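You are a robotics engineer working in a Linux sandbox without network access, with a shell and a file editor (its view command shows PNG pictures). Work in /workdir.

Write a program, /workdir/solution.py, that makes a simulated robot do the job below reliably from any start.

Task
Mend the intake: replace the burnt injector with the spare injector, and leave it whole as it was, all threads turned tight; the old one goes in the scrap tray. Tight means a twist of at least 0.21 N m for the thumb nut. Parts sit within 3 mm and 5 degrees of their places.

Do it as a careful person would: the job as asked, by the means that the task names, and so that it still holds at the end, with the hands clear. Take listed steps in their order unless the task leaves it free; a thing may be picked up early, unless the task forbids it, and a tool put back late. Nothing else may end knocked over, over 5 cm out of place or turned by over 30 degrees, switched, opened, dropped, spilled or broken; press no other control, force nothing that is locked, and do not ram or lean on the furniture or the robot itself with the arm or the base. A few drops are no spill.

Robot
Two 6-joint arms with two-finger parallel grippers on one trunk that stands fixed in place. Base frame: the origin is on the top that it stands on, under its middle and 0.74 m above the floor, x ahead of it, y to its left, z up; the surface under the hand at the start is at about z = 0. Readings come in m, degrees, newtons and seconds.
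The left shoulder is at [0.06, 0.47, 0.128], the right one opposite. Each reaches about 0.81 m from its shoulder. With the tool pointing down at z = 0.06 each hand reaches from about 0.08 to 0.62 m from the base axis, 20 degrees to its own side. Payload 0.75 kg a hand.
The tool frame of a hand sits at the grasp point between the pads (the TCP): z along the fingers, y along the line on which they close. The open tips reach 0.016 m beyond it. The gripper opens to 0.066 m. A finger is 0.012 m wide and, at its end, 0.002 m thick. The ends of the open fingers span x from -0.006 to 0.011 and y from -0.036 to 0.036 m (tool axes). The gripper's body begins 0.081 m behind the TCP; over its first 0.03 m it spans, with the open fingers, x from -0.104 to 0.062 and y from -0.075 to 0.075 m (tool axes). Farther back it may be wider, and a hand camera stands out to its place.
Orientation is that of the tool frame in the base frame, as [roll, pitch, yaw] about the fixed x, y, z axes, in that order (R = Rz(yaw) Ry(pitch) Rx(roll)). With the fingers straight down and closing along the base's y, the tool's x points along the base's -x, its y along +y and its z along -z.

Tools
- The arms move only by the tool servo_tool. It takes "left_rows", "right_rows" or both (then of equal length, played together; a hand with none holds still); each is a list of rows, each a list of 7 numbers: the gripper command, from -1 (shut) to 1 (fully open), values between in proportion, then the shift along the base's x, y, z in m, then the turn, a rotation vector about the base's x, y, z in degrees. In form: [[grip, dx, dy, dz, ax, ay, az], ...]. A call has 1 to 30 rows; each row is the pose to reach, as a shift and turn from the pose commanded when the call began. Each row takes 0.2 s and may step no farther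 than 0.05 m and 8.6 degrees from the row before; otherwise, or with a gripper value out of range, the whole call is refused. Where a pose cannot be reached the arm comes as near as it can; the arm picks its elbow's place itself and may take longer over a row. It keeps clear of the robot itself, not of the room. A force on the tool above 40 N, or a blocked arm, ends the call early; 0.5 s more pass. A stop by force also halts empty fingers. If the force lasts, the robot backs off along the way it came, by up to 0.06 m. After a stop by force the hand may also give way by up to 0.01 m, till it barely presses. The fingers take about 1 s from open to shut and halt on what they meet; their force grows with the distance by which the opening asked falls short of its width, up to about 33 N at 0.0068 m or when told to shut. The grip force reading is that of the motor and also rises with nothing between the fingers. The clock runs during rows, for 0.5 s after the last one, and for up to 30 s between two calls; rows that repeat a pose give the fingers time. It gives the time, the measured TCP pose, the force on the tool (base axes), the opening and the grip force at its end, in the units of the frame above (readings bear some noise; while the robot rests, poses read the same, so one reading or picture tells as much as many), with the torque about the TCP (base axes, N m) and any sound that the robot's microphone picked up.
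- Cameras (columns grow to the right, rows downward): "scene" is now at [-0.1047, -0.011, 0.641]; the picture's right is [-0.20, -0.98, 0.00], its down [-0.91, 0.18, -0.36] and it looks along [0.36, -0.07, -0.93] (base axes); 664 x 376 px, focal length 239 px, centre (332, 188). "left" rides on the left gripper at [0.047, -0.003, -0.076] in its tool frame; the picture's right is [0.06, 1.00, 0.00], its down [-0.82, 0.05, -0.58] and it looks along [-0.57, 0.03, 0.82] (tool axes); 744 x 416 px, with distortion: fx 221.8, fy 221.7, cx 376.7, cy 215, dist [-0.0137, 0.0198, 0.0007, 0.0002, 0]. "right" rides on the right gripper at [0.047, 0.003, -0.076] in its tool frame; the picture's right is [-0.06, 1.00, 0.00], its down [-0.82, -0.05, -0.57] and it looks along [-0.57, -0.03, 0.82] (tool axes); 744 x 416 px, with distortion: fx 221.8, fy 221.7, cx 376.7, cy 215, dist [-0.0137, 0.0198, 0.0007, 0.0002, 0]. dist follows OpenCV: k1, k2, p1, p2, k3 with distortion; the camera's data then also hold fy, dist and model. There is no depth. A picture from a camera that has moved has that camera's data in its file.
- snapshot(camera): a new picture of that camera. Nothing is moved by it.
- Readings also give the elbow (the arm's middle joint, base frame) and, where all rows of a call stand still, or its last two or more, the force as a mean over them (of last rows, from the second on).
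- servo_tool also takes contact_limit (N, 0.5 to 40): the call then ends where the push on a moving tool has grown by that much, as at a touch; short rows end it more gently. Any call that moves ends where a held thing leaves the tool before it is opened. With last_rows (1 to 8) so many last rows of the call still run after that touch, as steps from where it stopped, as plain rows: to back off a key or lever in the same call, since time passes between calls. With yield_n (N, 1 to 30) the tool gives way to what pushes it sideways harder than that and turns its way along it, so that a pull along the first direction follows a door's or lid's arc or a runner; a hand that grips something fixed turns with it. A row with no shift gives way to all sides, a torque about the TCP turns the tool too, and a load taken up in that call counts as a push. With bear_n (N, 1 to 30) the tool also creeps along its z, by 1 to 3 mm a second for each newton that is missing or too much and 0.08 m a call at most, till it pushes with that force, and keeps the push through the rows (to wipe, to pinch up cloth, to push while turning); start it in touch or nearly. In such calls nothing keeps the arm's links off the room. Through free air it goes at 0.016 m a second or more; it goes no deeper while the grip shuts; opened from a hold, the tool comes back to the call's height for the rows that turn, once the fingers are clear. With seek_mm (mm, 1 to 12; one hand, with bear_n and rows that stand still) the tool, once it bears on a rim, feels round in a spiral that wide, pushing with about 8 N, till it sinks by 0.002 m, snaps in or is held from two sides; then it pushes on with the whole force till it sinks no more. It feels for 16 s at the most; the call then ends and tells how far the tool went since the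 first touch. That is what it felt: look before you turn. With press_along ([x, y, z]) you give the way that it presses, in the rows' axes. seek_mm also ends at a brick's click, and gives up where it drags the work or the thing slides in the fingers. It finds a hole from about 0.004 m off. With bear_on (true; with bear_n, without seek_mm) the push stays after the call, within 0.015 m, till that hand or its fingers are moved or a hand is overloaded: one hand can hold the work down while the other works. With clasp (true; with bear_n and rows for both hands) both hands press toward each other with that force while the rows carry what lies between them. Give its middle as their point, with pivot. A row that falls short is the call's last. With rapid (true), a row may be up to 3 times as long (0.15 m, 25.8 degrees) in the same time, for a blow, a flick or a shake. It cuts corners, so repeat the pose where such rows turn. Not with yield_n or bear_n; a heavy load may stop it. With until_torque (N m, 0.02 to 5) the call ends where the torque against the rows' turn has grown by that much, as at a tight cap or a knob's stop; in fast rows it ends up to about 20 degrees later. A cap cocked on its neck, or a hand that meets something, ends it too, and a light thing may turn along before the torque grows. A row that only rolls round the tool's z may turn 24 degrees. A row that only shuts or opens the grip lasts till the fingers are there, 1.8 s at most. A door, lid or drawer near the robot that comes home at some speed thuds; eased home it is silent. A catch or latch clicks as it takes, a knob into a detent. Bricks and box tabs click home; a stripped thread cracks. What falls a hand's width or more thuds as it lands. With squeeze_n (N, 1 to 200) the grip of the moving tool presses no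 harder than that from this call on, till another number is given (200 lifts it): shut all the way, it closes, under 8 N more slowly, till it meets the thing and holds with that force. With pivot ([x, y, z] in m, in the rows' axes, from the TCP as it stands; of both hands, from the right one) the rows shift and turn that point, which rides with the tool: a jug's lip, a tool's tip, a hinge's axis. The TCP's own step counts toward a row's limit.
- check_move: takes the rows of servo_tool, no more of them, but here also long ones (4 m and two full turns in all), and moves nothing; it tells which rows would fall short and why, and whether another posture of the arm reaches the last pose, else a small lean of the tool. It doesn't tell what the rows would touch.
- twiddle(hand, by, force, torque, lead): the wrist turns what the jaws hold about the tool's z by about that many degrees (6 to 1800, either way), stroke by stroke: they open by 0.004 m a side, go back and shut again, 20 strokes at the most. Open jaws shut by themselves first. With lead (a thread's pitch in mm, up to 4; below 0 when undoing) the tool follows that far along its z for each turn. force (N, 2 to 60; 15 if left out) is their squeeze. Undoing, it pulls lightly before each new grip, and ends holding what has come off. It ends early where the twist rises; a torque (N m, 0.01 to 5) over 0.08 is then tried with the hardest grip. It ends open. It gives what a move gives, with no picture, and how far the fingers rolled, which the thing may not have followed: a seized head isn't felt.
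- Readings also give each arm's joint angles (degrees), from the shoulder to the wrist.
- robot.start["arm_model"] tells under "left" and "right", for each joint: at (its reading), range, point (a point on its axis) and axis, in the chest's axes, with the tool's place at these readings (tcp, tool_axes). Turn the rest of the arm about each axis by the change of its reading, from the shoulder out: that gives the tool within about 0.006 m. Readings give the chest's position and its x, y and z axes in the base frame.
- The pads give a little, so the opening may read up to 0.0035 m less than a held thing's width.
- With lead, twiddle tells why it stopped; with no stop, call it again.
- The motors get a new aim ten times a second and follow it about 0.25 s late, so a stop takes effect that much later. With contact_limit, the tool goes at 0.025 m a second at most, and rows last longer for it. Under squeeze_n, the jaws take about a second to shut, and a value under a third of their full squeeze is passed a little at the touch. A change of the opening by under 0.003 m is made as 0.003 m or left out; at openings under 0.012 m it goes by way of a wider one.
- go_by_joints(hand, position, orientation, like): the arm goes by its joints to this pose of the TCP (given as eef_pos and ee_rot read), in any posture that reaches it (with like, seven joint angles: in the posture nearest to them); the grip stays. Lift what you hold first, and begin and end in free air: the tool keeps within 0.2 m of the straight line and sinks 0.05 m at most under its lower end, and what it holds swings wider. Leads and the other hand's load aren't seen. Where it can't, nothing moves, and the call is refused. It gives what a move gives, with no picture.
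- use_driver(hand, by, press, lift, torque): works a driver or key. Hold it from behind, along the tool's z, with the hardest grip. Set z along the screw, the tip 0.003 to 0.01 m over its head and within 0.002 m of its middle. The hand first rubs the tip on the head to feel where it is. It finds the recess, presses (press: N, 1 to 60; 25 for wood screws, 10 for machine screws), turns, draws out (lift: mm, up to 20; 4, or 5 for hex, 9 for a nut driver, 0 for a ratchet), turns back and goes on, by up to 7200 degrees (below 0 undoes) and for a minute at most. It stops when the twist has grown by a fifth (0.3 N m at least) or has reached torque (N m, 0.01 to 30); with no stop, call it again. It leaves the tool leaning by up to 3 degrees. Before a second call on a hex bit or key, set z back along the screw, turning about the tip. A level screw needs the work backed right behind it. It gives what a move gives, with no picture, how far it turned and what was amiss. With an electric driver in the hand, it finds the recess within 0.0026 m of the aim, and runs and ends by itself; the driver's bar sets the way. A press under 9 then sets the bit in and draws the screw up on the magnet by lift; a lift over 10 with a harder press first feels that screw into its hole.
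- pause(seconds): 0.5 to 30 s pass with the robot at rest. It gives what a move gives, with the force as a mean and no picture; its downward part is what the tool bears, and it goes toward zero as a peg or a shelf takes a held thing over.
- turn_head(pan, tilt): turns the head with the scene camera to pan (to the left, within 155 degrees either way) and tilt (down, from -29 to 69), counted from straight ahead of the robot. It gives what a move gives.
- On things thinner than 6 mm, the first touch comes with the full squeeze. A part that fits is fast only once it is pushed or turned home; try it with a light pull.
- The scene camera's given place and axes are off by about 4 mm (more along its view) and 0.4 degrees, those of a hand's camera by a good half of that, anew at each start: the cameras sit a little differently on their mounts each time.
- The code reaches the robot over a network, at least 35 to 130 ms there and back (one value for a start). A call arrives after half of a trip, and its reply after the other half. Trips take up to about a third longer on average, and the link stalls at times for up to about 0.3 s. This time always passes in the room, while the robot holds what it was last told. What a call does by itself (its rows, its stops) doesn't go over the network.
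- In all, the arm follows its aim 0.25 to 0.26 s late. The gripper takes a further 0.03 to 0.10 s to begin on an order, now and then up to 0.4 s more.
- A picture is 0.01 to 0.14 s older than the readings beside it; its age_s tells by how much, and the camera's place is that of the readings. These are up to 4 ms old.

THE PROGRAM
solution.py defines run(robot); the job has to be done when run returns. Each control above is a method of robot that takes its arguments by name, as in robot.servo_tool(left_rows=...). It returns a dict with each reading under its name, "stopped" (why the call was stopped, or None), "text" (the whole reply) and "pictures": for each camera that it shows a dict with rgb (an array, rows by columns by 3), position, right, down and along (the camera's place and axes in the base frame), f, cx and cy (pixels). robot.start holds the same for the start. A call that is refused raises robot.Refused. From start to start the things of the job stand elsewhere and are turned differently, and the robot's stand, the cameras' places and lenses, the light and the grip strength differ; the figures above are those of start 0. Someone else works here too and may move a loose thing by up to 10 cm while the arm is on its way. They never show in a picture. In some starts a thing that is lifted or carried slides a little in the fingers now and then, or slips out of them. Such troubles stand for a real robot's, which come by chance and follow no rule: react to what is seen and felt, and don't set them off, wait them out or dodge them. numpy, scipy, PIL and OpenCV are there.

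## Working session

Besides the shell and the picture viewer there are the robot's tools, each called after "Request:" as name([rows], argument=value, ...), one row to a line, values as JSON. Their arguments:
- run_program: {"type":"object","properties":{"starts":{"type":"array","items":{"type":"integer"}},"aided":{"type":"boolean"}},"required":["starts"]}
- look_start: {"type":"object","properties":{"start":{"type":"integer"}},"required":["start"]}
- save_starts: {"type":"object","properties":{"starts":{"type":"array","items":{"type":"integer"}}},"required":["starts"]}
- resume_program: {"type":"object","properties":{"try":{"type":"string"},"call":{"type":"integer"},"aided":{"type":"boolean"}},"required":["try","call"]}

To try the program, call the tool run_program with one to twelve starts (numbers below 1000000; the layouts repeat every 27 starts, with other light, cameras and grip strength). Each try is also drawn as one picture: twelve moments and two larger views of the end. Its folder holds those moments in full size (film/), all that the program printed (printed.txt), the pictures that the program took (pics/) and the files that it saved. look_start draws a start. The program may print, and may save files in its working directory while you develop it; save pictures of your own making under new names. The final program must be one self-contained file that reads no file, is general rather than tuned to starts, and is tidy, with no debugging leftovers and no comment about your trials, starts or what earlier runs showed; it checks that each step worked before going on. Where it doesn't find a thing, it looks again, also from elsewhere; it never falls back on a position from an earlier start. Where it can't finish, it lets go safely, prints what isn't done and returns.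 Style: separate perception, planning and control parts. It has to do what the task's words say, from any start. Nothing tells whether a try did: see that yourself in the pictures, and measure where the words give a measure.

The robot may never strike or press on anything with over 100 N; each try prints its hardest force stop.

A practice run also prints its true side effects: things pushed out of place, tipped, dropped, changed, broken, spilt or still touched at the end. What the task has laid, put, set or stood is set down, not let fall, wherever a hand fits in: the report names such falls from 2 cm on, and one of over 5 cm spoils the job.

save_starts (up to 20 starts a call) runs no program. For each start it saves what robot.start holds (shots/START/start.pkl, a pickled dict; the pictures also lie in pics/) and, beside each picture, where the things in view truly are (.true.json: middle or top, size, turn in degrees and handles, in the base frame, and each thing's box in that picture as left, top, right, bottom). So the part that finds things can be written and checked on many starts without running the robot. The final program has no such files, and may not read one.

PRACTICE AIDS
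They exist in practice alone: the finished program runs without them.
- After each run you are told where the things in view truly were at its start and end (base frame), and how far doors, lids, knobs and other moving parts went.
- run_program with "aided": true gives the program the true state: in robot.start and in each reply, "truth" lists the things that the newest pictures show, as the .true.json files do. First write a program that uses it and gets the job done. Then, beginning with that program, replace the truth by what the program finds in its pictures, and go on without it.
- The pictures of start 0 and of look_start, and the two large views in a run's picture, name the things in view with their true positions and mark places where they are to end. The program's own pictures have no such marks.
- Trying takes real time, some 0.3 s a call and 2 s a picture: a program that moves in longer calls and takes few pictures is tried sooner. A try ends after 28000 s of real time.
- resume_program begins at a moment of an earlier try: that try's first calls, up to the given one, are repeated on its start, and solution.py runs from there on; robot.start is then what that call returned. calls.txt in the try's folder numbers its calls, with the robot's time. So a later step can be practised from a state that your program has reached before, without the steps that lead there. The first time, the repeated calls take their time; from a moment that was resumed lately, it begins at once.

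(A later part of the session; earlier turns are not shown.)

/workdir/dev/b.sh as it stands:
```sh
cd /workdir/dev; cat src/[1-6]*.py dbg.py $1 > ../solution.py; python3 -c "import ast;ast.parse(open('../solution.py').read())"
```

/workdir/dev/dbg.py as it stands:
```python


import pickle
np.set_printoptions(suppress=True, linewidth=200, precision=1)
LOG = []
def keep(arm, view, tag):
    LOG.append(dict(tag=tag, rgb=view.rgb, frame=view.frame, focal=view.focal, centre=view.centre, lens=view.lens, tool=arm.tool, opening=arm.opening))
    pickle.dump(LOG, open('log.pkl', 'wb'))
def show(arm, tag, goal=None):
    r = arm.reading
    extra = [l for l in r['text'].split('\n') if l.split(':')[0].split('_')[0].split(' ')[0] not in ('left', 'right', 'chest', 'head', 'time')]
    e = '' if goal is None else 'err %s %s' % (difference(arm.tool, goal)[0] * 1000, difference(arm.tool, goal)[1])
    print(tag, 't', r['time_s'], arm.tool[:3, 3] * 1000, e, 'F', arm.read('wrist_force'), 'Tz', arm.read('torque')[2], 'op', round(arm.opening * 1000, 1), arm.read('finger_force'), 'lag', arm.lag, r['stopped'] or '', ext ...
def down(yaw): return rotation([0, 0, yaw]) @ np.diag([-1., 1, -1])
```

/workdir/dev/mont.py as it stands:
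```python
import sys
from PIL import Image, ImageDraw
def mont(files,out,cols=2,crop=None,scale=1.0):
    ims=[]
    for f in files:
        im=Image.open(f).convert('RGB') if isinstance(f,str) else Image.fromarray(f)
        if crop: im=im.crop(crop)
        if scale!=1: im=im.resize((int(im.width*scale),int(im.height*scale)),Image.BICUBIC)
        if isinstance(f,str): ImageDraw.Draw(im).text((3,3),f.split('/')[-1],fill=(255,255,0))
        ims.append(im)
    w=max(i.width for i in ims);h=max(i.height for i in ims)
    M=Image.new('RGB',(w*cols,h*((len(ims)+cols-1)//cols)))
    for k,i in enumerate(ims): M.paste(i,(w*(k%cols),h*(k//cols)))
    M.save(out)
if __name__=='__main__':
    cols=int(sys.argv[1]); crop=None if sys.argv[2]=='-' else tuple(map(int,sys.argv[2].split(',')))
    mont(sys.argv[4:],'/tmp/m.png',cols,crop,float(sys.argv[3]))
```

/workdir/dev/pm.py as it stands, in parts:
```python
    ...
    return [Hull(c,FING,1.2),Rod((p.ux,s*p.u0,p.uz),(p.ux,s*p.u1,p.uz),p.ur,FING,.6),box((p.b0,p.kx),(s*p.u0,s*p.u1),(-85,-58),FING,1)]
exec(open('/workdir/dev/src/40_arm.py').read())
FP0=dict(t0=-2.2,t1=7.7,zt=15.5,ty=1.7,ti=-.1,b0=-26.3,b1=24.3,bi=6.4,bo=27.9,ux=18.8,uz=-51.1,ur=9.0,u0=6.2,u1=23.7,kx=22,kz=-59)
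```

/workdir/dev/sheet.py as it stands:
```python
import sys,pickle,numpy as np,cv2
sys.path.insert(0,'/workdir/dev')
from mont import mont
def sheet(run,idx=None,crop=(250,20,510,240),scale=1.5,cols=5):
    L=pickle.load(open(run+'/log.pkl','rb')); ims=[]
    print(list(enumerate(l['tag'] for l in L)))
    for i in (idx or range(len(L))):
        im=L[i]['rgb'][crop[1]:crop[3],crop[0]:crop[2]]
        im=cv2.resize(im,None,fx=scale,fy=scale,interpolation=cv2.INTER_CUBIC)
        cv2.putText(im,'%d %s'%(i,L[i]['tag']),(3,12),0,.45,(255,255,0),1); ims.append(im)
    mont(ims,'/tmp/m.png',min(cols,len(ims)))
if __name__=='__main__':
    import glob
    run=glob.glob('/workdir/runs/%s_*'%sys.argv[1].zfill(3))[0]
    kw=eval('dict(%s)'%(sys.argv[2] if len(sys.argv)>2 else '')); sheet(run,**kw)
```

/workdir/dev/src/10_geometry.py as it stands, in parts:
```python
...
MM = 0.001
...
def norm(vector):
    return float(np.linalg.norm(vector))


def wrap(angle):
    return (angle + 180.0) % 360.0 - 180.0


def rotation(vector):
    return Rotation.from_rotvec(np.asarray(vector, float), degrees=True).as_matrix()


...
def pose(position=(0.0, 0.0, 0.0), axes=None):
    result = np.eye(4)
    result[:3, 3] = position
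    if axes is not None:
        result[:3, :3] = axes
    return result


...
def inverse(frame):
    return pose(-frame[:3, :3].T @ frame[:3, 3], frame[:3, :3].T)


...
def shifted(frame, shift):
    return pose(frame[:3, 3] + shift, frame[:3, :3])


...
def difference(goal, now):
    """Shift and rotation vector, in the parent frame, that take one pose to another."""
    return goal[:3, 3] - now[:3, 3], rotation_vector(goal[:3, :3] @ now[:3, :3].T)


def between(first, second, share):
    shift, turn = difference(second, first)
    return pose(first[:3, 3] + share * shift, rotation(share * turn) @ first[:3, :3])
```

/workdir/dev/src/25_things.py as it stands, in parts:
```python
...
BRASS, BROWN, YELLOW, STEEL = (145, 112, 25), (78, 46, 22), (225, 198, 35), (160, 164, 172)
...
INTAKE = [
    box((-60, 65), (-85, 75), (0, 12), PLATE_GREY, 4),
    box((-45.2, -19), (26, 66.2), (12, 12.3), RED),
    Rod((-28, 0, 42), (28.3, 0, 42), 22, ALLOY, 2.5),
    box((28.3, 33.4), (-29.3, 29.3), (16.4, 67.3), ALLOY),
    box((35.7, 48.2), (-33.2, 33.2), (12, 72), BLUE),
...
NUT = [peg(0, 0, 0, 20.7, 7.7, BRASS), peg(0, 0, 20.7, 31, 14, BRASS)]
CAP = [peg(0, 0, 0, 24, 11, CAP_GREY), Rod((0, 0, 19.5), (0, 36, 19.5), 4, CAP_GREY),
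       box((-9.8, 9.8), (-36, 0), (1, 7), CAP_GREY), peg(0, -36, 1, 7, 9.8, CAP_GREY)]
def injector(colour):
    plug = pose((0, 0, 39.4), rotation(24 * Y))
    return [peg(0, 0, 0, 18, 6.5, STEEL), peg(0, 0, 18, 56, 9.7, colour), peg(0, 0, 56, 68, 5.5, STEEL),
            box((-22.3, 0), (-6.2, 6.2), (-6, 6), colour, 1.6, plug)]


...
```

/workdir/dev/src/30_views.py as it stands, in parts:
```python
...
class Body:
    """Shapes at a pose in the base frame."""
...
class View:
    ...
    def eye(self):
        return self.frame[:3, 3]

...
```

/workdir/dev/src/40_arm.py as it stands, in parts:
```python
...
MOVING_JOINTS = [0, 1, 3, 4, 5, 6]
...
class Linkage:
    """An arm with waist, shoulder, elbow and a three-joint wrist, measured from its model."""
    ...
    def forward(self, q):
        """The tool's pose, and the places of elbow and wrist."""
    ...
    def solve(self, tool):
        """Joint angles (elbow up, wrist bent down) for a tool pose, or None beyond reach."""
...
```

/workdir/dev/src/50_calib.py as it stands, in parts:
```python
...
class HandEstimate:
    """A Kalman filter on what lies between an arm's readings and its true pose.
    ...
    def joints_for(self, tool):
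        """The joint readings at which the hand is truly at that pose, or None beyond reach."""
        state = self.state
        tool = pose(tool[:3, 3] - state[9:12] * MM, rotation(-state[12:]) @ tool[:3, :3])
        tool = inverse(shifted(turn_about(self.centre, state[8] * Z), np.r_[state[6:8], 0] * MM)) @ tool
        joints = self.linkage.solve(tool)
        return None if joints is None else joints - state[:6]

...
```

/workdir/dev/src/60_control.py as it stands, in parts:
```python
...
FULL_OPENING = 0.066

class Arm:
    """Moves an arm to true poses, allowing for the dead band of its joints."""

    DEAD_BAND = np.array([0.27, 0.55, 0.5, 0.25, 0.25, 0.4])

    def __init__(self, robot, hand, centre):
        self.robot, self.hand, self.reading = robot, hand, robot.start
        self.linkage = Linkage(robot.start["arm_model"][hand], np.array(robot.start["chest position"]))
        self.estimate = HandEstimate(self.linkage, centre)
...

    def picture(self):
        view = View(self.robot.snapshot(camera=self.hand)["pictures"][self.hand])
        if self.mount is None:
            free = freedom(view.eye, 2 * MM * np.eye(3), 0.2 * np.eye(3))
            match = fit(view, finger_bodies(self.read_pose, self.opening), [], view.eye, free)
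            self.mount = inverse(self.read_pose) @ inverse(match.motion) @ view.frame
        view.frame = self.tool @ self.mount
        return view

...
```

```bash
cd /workdir/dev; python3 - <<'EOF'
s=open('src/40_arm.py').read()
s+='''
    def jacobian(self, q):
        """The tool's shift (m) and turn (degrees) for one degree of each joint."""
        tool = self.forward(q)[0]
        return np.column_stack([np.concatenate(difference(self.forward(q + 1e-3 * e)[0], tool)) / 1e-3
                                for e in np.eye(6)])
'''
open('src/40_arm.py','w').write(s)
s=open('src/60_control.py').read()
a=s.index('class Arm:'); b=s.index('    def picture(self)')
s=s[:a]+'''class Drive:
    """Tracks the pose that an arm is commanded to, and how far its joints lag behind that.

    A joint comes to rest short of its command by a sag, plus a dead band against its last
    direction. A Kalman filter learns both, and any error in the commanded pose, from free moves.
    """

    BAND = np.array([0.27, 0.55, 0.5, 0.25, 0.25, 0.35])
    SAG = np.array([0.1, 0.4, 0.5, 0.3, 0.3, 0.15])

    def __init__(self, linkage, joints):
        self.linkage, self.joints = linkage, joints
        self.sag, self.band = np.zeros(6), self.BAND.copy()
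        self.covariance = np.diag(np.r_[np.zeros(6), self.SAG, 0.35 * self.BAND] ** 2)
        self.restart(joints)

    def restart(self, joints):
        """Begin anew where the robot itself has changed the command."""
        self.aim = self.linkage.forward(joints)[0]
        self.covariance[:6, :] = self.covariance[:, :6] = 0
        self.covariance[:6, :6] = np.diag([4.0, 4.0, 5.0, 1.0, 1.0, 0.6]) ** 2

    def aimed_joints(self, joints):
        shift, turn = difference(self.aim, self.linkage.forward(joints)[0])
        solved = self.linkage.solve(self.aim)
        if solved is None:
            return joints + np.linalg.lstsq(self.linkage.jacobian(joints), np.r_[shift, turn], rcond=1e-4)[0]
        return joints + wrap(solved - joints)

    def strain(self, joints):
        return self.aimed_joints(joints) - joints - self.sag

    def learn(self, joints, direction):
        """Take in where the joints came to rest; direction is -1 to 1, and 0 where one stood still."""
        kept = np.exp(-0.002 - norm((joints - self.joints)[1:5]) / 90.0)
        fade = np.r_[np.ones(6), np.full(6, kept), np.ones(6)]
        self.joints, self.sag = joints, self.sag * kept
        growth = np.r_[np.full(3, 0.05), np.full(3, 0.02), np.sqrt(1 - kept ** 2) * self.SAG,
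                       (0.02 + 0.2 * np.sqrt(1 - kept ** 2)) * self.BAND]
        self.covariance = self.covariance * np.outer(fade, fade) + np.diag(growth ** 2)
        to_base = np.eye(6) * MM
        to_base[3:, 3:] = self.aim[:3, :3]
        slopes = np.hstack([-np.linalg.solve(self.linkage.jacobian(joints), to_base), np.eye(6), np.diag(direction)])
        surprise = self.strain(joints) - direction * self.band
        noise = np.diag((0.1 + (1 - np.abs(direction)) * self.band) ** 2)
        if surprise @ np.linalg.solve(slopes @ self.covariance @ slopes.T + noise, surprise) > 60:
            self.covariance[:6, :6] += np.diag([8.0, 8.0, 8.0, 1.5, 1.5, 1.5]) ** 2
        gain = self.covariance @ slopes.T @ np.linalg.inv(slopes @ self.covariance @ slopes.T + noise)
        change = gain @ surprise
        self.covariance -= gain @ slopes @ self.covariance
        self.aim = pose(self.aim[:3, 3] + change[:3] * MM, self.aim[:3, :3] @ rotation(change[3:6]))
        self.sag += change[6:12]
        self.band = np.clip(self.band + change[12:], 0.2 * self.BAND, 3.5 * self.BAND)


class Arm:
    """Moves one arm to true poses, and looks through its camera."""

    def __init__(self, robot, hand, centre):
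        self.robot, self.hand, self.reading = robot, hand, robot.start
        self.linkage = Linkage(robot.start["arm_model"][hand], np.array(robot.start["chest position"]))
        self.estimate = HandEstimate(self.linkage, centre)
        self.drive = Drive(self.linkage, self.joints)
        self.grip = 1.0
        self.mount = None
        self.held = None

    def read(self, name):
        return np.array(self.reading[f"{self.hand}_{name}"], float)

    @property
    def read_pose(self):
        return pose(self.read("eef_pos"), Rotation.from_euler("xyz", self.read("ee_rot"), degrees=True).as_matrix())

    @property
    def joints(self):
        coarse = self.read("joint angles")[MOVING_JOINTS]
        solved = self.linkage.solve(self.read_pose)
        return solved if solved is not None and np.abs(solved - coarse).max() < 0.4 else coarse

    @property
    def tool(self):
        return self.estimate.tool(self.joints)

    @property
    def opening(self):
        return float(self.read("opening"))

    def send(self, aims, **options):
        """Play commanded poses as the rows of one call; returns why it stopped, if it did."""
        rows = [[self.grip, *np.concatenate(difference(aim, self.drive.aim)).tolist()] for aim in aims]
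        self.reading = self.robot.servo_tool(**{f"{self.hand}_rows": rows}, **options)
        self.drive.aim = aims[-1]
        if self.reading["stopped"]:
            self.drive.restart(self.joints)
        return self.reading["stopped"]

    def command(self, aims, step=0.03, turn=7.0, **options):
        """Command joint angles in turn, with as many rows between them as the limits ask for."""
        rows, last = [], self.drive.aimed_joints(self.joints)
        for aim in aims:
            shift, twist = difference(self.linkage.forward(aim)[0], self.linkage.forward(last)[0])
            rolling = np.abs(aim - last)[:5].max() < 1e-6
            count = int(np.ceil(max(norm(shift) / step, norm(twist) / (20.0 if rolling else turn),
                                    np.abs(aim - last)[:5].max() / 12, 1e-3)))
            rows += [self.linkage.forward(last + (aim - last) * (k + 1) / count)[0] for k in range(count)]
            last = aim
        per_call = min(30, max(1, int(170 * len(rows) / (1e-6 + sum(
            norm(difference(b, a)[1]) for a, b in zip([self.drive.aim, *rows], rows))))))
        for k in range(0, len(rows), per_call):
            if self.send(rows[k:k + per_call], **options):
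                break
        return self.reading["stopped"]

    def follow(self, path, free=True, load=0.0, **options):
        """Go through joint readings, each joint aimed past its goal by its sag and dead band."""
        drive, last, aims = self.drive, self.joints, []
        direction = np.clip(drive.strain(last) / drive.band, -1, 1)
        run = np.zeros(6)
        for joints in path:
            change = joints - last
            direction = np.clip(direction + change / 0.04, -1, 1)
            run = np.where(change * run > 0, run + change, change)
            aims.append(joints + drive.sag + direction * drive.band + load)
            last = joints
        before = self.joints
        if self.command(aims, **options):
            return self.reading["stopped"]
        if free:
            moved = (np.abs(self.joints - before) > 0.12) | (np.abs(run) > 0.12)
            drive.learn(self.joints, np.where(moved & (np.abs(direction) == 1), direction, 0.0))
        return None

    def line(self, goal, step=0.01, **options):
        start = self.tool
        shift, turn = difference(goal, start)
        count = int(np.ceil(max(norm(shift) / step, norm(turn) / 6.0, 1)))
        path = [self.estimate.joints_for(between(start, goal, (k + 1) / count)) for k in range(count)]
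        return self.follow(path, step=max(1.6 * step, 0.012), **options)

    def settle(self, goal, within=0.6 * MM, tilt=0.5, tries=5):
        for k in range(tries):
            shift, turn = difference(goal, self.tool)
            if norm(shift * [1, 1, 0.4]) < within and norm(turn) < tilt:
                return True
            print('  settle', k, shift * 1000, turn)
            self.line(goal)
        return False

    def jaws(self, opening, **options):
        self.grip = float(np.clip(2 * opening / FULL_OPENING - 1, -1, 1))
        self.send([self.drive.aim], **options)

'''+s[b:]
open('src/60_control.py','w').write(s)
s=open('dbg.py').read()
s=s.replace("'lag', arm.lag,","'strain', arm.drive.strain(arm.joints),")
open('dbg.py','w').write(s)
EOF
cat > e7.py <<'EOF'
def run(robot):
    F=pose((.12,.05,0)); a=Arm(robot,'left',F[:3,3])
    intake=Body(INTAKE,F); nut=Body(NUT,F@pose((0,-.036,.128))); cap=Body(CAP,F@pose((0,0,.121))); old=Body(injector(BROWN),F@pose((0,0,.066)))
    a.picture()
    def at(p,yaw): return F@pose(p,down(yaw))
    def look(L,tag): keep(a,a.look(L),tag)
    def tr(n): return [(t['centre'],t['yaw'],t['tilt']) for t in a.reading.get('truth',[]) if n in t['name']]
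    def roll(by): a.command([a.drive.aimed_joints(a.joints)+[0,0,0,0,0,by]])
    S=[]
    def stat(): S.append((a.joints,a.drive.strain(a.joints),a.read('wrist_force'),a.drive.band.copy())); pickle.dump(S,open('s.pkl','wb'))
    L=[intake,nut,cap,old]
    a.line(at((0,0,.26),-45),.03); look(L,'high')
    g=at((0,-.036,.19),-200); a.line(g); look(L,'n0'); a.settle(g); a.jaws(.04)
    g=at((0,-.036,.162),-200); a.line(g,.006); a.settle(g); show(a,'down',g)
    for k in range(14):
        a.jaws(0)
        roll(270); z0=a.tool[2,3]; show(a,'turned')
        a.line(shifted(a.tool,.004*Z),free=False); stat(); rise=a.tool[2,3]-z0; print(k,'rise',round(rise*1000,1),a.read('wrist_force'),tr('nut'))
        if rise>.0028: break
        a.line(shifted(a.tool,-rise*Z),free=False)
        a.jaws(.038); g=shifted(g,.00075*Z); roll(-270); a.settle(g,1*MM,1,2)
    a.held=Body(NUT,inverse(a.tool)@shifted(nut.frame,(.00075*(k+1)+rise)*Z))
    look([intake,cap,old],'off')
    a.line(shifted(a.tool,.012*Z)); show(a,'up'); look([intake,cap,old],'up'); print(tr('nut'))
    a.line(shifted(a.tool,.02*Z)); roll(-110);look([intake,cap,old],'up')
    print(a.drive.band,a.drive.sag)
    a.line(at((0,.19,.2),-45),.03)
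    a.line(at((0,.19,.09),-45),.02); look([intake,cap,old],'rest')
    h=a.held.frame[2,3]
    g=at((0,.1906,.024+h),-45); a.line(g); a.settle(g); look([intake,cap,old],'rest'); a.settle(g); show(a,'hover',g); print(tr('nut'))
    for k in range(7):
        g=shifted(g,-.004*Z); a.line(g,.004,free=False); show(a,'in',g); print(tr('nut'))
        if a.tool[2,3]-g[2,3]>.002: break
    look([intake,cap,old],'in'); a.jaws(.04); a.held=None; a.line(shifted(a.tool,.05*Z)); look([intake,cap,old],'left'); print(tr('nut'))
    # cap
    a.line(at((0,.15,.2),-90),.03); a.line(at((0,0,.18),-90),.03); look([intake,cap,old],'cap'); a.jaws(.036)
    g=at((0,.002,.143),-90); a.line(g,.006); a.settle(g); look([intake,cap,old],'cap'); a.settle(g); show(a,'atcap',g); a.jaws(0); show(a,'shut',g)
    a.held=Body(CAP,inverse(a.tool)@cap.frame); g=a.tool
    for k in range(12):
        a.line(shifted(g,.002*(k+1)*Z),.1,free=False); stat(); show(a,'pull',g)
        if a.tool[2,3]-g[2,3]>.008: break
    print(tr('cap'),tr('burnt')); look([intake,old],'capoff')
    a.line(shifted(g,.03*Z)); look([intake,old],'capoff');  print(tr('cap'),tr('burnt'))
EOF
sh b.sh e7.py
```

```text
(no output)
```

Request:
run_program(starts=[4], aided=true)

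```text
start 4: the program crashed; ended at 21 s after 19 calls; force stops 0; side effects: intake nut is still touched; picture: runs/010_start4/film.png
truly, at the start (base frame, m): spare injector middle [0.188, 0.178, 0.034], turned -153.0 degrees; fuel cap middle [0.12, 0.045, 0.133], turned -90.0 degrees; thumb nut middle [0.12, 0.014, 0.143], turned -90.0 degrees; burnt injector middle [0.113, 0.05, 0.1], turned -90.0 degrees; intake scrap top [0.179, -0.149, 0.004], turned -74.0 degrees; injector change leaflet middle [0.43, 0.01, 0.133], turned -106.0 degrees
truly, at the end (base frame, m): spare injector middle [0.188, 0.178, 0.034], turned -153.0 degrees; fuel cap middle [0.12, 0.045, 0.133], turned -90.0 degrees; thumb nut middle [0.12, 0.014, 0.143], turned -90.0 degrees; burnt injector middle [0.113, 0.05, 0.1], turned -90.0 degrees; intake scrap top [0.179, -0.149, 0.004], turned -74.0 degrees; scrap tray middle [0.179, -0.149, 0.023], turned -74.0 degrees; injector change leaflet middle [0.43, 0.01, 0.133], turned -106.0 degrees
look 0.68 682 [0.3 7.1 3.8] [0.5 3.3 1. ]
look 0.55 796 [-0.2 -0.7 -0.4] [-0.2 -0.6 -0.1]
  settle 0 [-1.  -1.2  3.5] [-2.4  0.1 -0.3]
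  settle 1 [1.1 1.4 1.8] [-0.2 -0.3  0.3]
  settle 2 [-0.5 -0.1  0.9] [ 0.1  0.2 -0.1]
  settle 3 [-0.4 -2.3  0.9] [-0.5  0.1  0. ]
  settle 4 [ 0.6  0.6 -0.7] [ 0.3 -0.2  0. ]
  settle 0 [-0.7 -0.1 -0.1] [0.2 0.3 0.1]
  settle 1 [-0.4 -0.7 -1.4] [-0.1  0.2  0.1]
  settle 2 [ 1.  -0.4  0. ] [-0.3 -0.3  0.1]
  settle 3 [-0.3 -0.4  1.6] [-0.2  0.2 -0.1]
  settle 4 [-0.5  0.5 -1.1] [ 0.1  0.2 -0.1]
down t 20.2 [119.8  13.7 162.5] err [-0.2 -0.3  0.5] [-0.2  0.1  0.1] F [ 0.2 -7.6  1.1] Tz 0.05 op 40.0 0.1 strain [-0.3 -0.6  0.4  0.1 -0.  -0.3]  
Traceback (most recent call last):
  File "solution.py", line 791, in run
    roll(270); z0=a.tool[2,3]; show(a,'turned')
    ~~~~^^^^^
  File "solution.py", line 782, in roll
    def roll(by): a.command([a.drive.aimed_joints(a.joints)+[0,0,0,0,0,by]])
                  ~~~~~~~~~^^^^^^^^^^^^^^^^^^^^^^^^^^^^^^^^^^^^^^^^^^^^^^^^^
  File "solution.py", line 695, in command
    if self.send(rows[k:k + per_call], **options):
       ~~~~~~~~~^^^^^^^^^^^^^^^^^^^^^^^^^^^^^^^^^
  File "solution.py", line 676, in send
    self.reading = self.robot.servo_tool(**{f"{self.hand}_rows": rows}, **options)
                   ~~~~~~~~~~~~~~~~~~~~~^^^^^^^^^^^^^^^^^^^^^^^^^^^^^^^^^^^^^^^^^^
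Refused: row 1 steps farther than a row can; nothing moved
```

```bash
cd /workdir/runs; cat $(ls -d */ | tail -1)printed.txt | cut -c1-200 | head -n -14; python3 /workdir/dev/sheet.py 10 'scale=1.4'
```

```text
look 0.68 682 [0.3 7.1 3.8] [0.5 3.3 1. ]
look 0.55 796 [-0.2 -0.7 -0.4] [-0.2 -0.6 -0.1]
  settle 0 [-1.  -1.2  3.5] [-2.4  0.1 -0.3]
  settle 1 [1.1 1.4 1.8] [-0.2 -0.3  0.3]
  settle 2 [-0.5 -0.1  0.9] [ 0.1  0.2 -0.1]
  settle 3 [-0.4 -2.3  0.9] [-0.5  0.1  0. ]
  settle 4 [ 0.6  0.6 -0.7] [ 0.3 -0.2  0. ]
  settle 0 [-0.7 -0.1 -0.1] [0.2 0.3 0.1]
  settle 1 [-0.4 -0.7 -1.4] [-0.1  0.2  0.1]
  settle 2 [ 1.  -0.4  0. ] [-0.3 -0.3  0.1]
  settle 3 [-0.3 -0.4  1.6] [-0.2  0.2 -0.1]
  settle 4 [-0.5  0.5 -1.1] [ 0.1  0.2 -0.1]
down t 20.2 [119.8  13.7 162.5] err [-0.2 -0.3  0.5] [-0.2  0.1  0.1] F [ 0.2 -7.6  1.1] Tz 0.05 op 40.0 0.1 strain [-0.3 -0.6  0.4  0.1 -0.  -0.3]  
Traceback (most recent call last):
  File "solution.py", line 791, in run
    roll(270); z0=a.tool[2,3]; show(a,'turned')
    ~~~~^^^^^
  File "solution.py", line 782, in roll
[(0, 'high'), (1, 'n0')]
```

View /tmp/m.png

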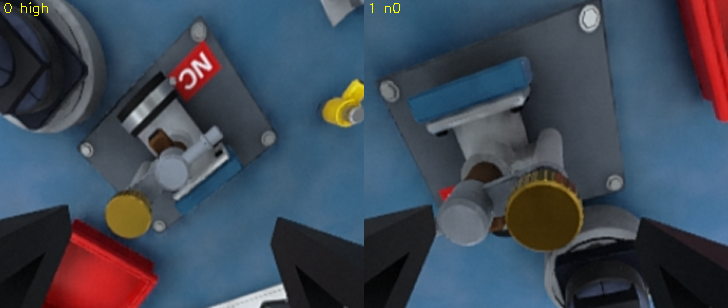

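```bash
cd /workdir; ls; ls dev dev/src; cat dev/b.sh; cat dev/src/10_geometry.py dev/src/20_solids.py dev/src/25_things.py
```

```text
dev
pics
runs
shots
solution.py
start0
dev:
FP.pkl
P1.pkl
b.sh
ba0.py
calib.py
dbg.py
e1.py
e2.py
e3.py
e4.py
e5.py
e6.py
e7.py
explib.py
lay.py
mont.py
pm.py
sheet.py
src
t1.py
t2.py
t3.py
t4.py
t5.py
t6.py

dev/src:
10_geometry.py
20_solids.py
25_things.py
30_views.py
40_arm.py
50_calib.py
60_control.py
cd /workdir/dev; cat src/[1-6]*.py dbg.py $1 > ../solution.py; python3 -c "import ast;ast.parse(open('../solution.py').read())"
import itertools
from dataclasses import dataclass, field

import cv2
import numpy as np
from scipy.spatial import ConvexHull
from scipy.spatial.transform import Rotation

# ======================================================================================
# Geometry: poses are 4 x 4 matrices, lengths are metres, angles are degrees
# ======================================================================================

MM = 0.001
X, Y, Z = np.eye(3)


def unit(vector):
    vector = np.asarray(vector, float)
    return vector / np.maximum(np.linalg.norm(vector, axis=-1, keepdims=True), 1e-12)


def norm(vector):
    return float(np.linalg.norm(vector))


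def wrap(angle):
    return (angle + 180.0) % 360.0 - 180.0


def rotation(vector):
    return Rotation.from_rotvec(np.asarray(vector, float), degrees=True).as_matrix()


def rotation_vector(matrix):
    return Rotation.from_matrix(matrix[:3, :3]).as_rotvec(degrees=True)


def pose(position=(0.0, 0.0, 0.0), axes=None):
    result = np.eye(4)
    result[:3, 3] = position
    if axes is not None:
        result[:3, :3] = axes
    return result


def upright(position, yaw=0.0):
    return pose(position, rotation(yaw * Z))


def inverse(frame):
    return pose(-frame[:3, :3].T @ frame[:3, 3], frame[:3, :3].T)


def apply(frame, points):
    return np.asarray(points, float) @ frame[:3, :3].T + frame[:3, 3]


def shifted(frame, shift):
    return pose(frame[:3, 3] + shift, frame[:3, :3])


def turn_about(point, vector):
    axes = rotation(vector)
    return pose(point - axes @ point, axes)


def heading(vector):
    return float(np.degrees(np.arctan2(vector[1], vector[0])))


def angle_between(first, second):
    return float(np.degrees(np.arctan2(norm(np.cross(first, second)), np.dot(first, second))))


def swing(first, second):
    """The shortest rotation vector that takes one direction to another."""
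    return unit(np.cross(first, second)) * angle_between(first, second)


def axes_along(direction):
    """Some right-handed axes whose z is the given direction."""
    z = unit(direction)
    x = unit(np.cross(Y if abs(z[1]) < 0.9 else X, z))
    return np.column_stack([x, np.cross(z, x), z])


def difference(goal, now):
    """Shift and rotation vector, in the parent frame, that take one pose to another."""
    return goal[:3, 3] - now[:3, 3], rotation_vector(goal[:3, :3] @ now[:3, :3].T)


def between(first, second, share):
    shift, turn = difference(second, first)
    return pose(first[:3, 3] + share * shift, rotation(share * turn) @ first[:3, :3])


# ======================================================================================
# Perception, part 1: shapes of the things
# ======================================================================================

class Rod:
    """A round cylinder between two points, given in millimetres."""

    def __init__(self, start, end, radius, colour, spacing=1.6):
        start, end = np.array(start, float) * MM, np.array(end, float) * MM
        self.frame = pose(start, axes_along(end - start))
        self.length, self.radius = norm(end - start), radius * MM
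        self.colour = np.array(colour, float)
        self.around = max(10, int(2 * np.pi * radius / spacing))
        self.along = int(self.length / MM / spacing)

    def hit(self, eye, rays):
        """Distance along each ray (inf for a miss) and the normal where it hits."""
        o, d = apply(inverse(self.frame), eye), rays @ self.frame[:3, :3]
        a = np.maximum(d[:, 0] ** 2 + d[:, 1] ** 2, 1e-12)
        b = d[:, :2] @ o[:2]
        square = b * b - a * (o[:2] @ o[:2] - self.radius ** 2)
        root = np.sqrt(np.maximum(square, 0))
        dz = np.where(np.abs(d[:, 2]) < 1e-9, 1e-9, d[:, 2])
        low, high = -o[2] / dz, (self.length - o[2]) / dz
        wall, lid = (-b - root) / a, np.minimum(low, high)
        enter = np.maximum(wall, lid)
        leave = np.minimum((-b + root) / a, np.maximum(low, high))
        radial = (o + enter[:, None] * d) * [1, 1, 0] / self.radius
        normal = np.where((wall > lid)[:, None], radial, -np.sign(dz)[:, None] * Z)
        hits = (square > 0) & (enter < leave) & (enter > 0)
        return np.where(hits, enter, np.inf), normal @ self.frame[:3, :3].T

    def outline(self, eye):
        """Points on the rims and flanks as seen from the eye, and the tangents there."""
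        o = apply(inverse(self.frame), eye)
        angles = np.arange(self.around) * 2 * np.pi / self.around
        ring = np.column_stack([np.cos(angles), np.sin(angles), 0 * angles])
        points = [self.radius * ring, self.radius * ring + self.length * Z]
        tangents = [np.cross(Z, ring)] * 2
        half = np.arccos(min(1.0, self.radius / max(norm(o[:2]), 1e-9)))
        heights = (np.arange(self.along) + 0.5)[:, None] / max(self.along, 1) * self.length
        for angle in np.arctan2(o[1], o[0]) + np.array([-half, half]):
            points.append(self.radius * np.array([np.cos(angle), np.sin(angle), 0]) + heights * Z)
            tangents.append(np.tile(Z, (self.along, 1)))
        return apply(self.frame, np.vstack(points)), np.vstack(tangents) @ self.frame[:3, :3].T


class Hull:
    """The convex hull of some corners, given in millimetres."""

    def __init__(self, corners, colour, spacing=2.5):
        self.corners = np.array(corners, float) * MM
        self.colour = np.array(colour, float)
        hull = ConvexHull(self.corners)
        self.planes = np.unique(np.round(hull.equations, 7), axis=0)
        edges = set()
        for face, neighbours in enumerate(hull.neighbors):
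            for other in neighbours:
                if hull.equations[face, :3] @ hull.equations[other, :3] < 0.999:
                    edges.add(tuple(sorted(set(hull.simplices[face]) & set(hull.simplices[other]))))
        self.marks = []
        for a, b in sorted(edges):
            count = int(norm(self.corners[b] - self.corners[a]) / MM / spacing)
            self.marks += [(a, b, (k + 0.5) / count) for k in range(count)]
        self.marks = np.array(self.marks).reshape(-1, 3)

    def hit(self, eye, rays):
        slope = rays @ self.planes[:, :3].T
        slope = np.where(np.abs(slope) < 1e-9, 1e-9, slope)
        crossing = -(self.planes[:, :3] @ eye + self.planes[:, 3]) / slope
        entries = np.where(slope < 0, crossing, -np.inf)
        enter, leave = entries.max(1), np.where(slope > 0, crossing, np.inf).min(1)
        hits = (enter < leave) & (enter > 0)
        return np.where(hits, enter, np.inf), self.planes[entries.argmax(1), :3]

    def outline(self, eye):
        a, b = (self.corners[self.marks[:, k].astype(int)] for k in (0, 1))
        return a + self.marks[:, 2:] * (b - a), unit(b - a)


def box(xs, ys, zs, colour, spacing=2.5, frame=None):
    corners = np.array(list(itertools.product(xs, ys, zs)), float)
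    return Hull(corners if frame is None else apply(frame, corners), colour, spacing)


def peg(x, y, bottom, top, radius, colour, spacing=1.6):
    return Rod((x, y, bottom), (x, y, top), radius, colour, spacing)


PLATE_GREY, ALLOY, CAP_GREY, REST_GREY = (74, 78, 90), (165, 168, 176), (138, 147, 166), (135, 147, 168)
BRASS, BROWN, YELLOW, STEEL = (145, 112, 25), (78, 46, 22), (225, 198, 35), (160, 164, 172)
BLACK, RED, BLUE, SHADE, FINGER_GREY = (16, 16, 19), (190, 24, 28), (40, 88, 128), (25, 28, 33), (27, 29, 34)

# The intake's frame stands on the bench under the injector, x toward the flange, y toward the rest.
INTAKE = [
    box((-60, 65), (-85, 75), (0, 12), PLATE_GREY, 4),
    box((-45.2, -19), (26, 66.2), (12, 12.3), RED),
    Rod((-28, 0, 42), (28.3, 0, 42), 22, ALLOY, 2.5),
    box((28.3, 33.4), (-29.3, 29.3), (16.4, 67.3), ALLOY),
    box((35.7, 48.2), (-33.2, 33.2), (12, 72), BLUE),
    Rod((-50, 0, 42), (-28, 0, 42), 25.3, BLACK, 2.5),
    Rod((-43.4, 0, 42), (-34, 0, 42), 26, STEEL, 2.5),
    peg(0, 0, 42, 89, 14.5, ALLOY),
    peg(0, -36, 12, 122, 8.2, ALLOY),
    box((-20, 20), (170.3, 271), (0, 20), REST_GREY),
    box((-20, 20), (154.8, 286.8), (0, 3), STEEL),
    peg(0, 190.6, 20, 20.1, 8.4, SHADE),
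    peg(0, 250.6, 20, 20.1, 8.4, SHADE),
]
NUT = [peg(0, 0, 0, 20.7, 7.7, BRASS), peg(0, 0, 20.7, 31, 14, BRASS)]
CAP = [peg(0, 0, 0, 24, 11, CAP_GREY), Rod((0, 0, 19.5), (0, 36, 19.5), 4, CAP_GREY),
       box((-9.8, 9.8), (-36, 0), (1, 7), CAP_GREY), peg(0, -36, 1, 7, 9.8, CAP_GREY)]


def injector(colour):
    plug = pose((0, 0, 39.4), rotation(24 * Y))
    return [peg(0, 0, 0, 18, 6.5, STEEL), peg(0, 0, 18, 56, 9.7, colour), peg(0, 0, 56, 68, 5.5, STEEL),
            box((-22.3, 0), (-6.2, 6.2), (-6, 6), colour, 1.6, plug)]


def finger(side):
    tip = [(x, side * y, 15.5) for x in (-2.2, 7.7) for y in (-0.1, 1.7)]
    root = [(x, side * y, -57) for x in (-26.3, 24.3) for y in (6.4, 27.9)]
    return [Hull(tip + root, FINGER_GREY, 1.2),
            Rod((18.8, side * 6.2, -51.1), (18.8, side * 23.7, -51.1), 9, FINGER_GREY, 0.9),
            box((-26, 20), (side * 6.5, side * 23), (-85, -57), FINGER_GREY, 99)]


FINGERS = {side: finger(side) for side in (-1, 1)}


def finger_bodies(tool, opening):
    return [Body(shapes, tool @ pose(side * opening / 2 * Y)) for side, shapes in FINGERS.items()]
```

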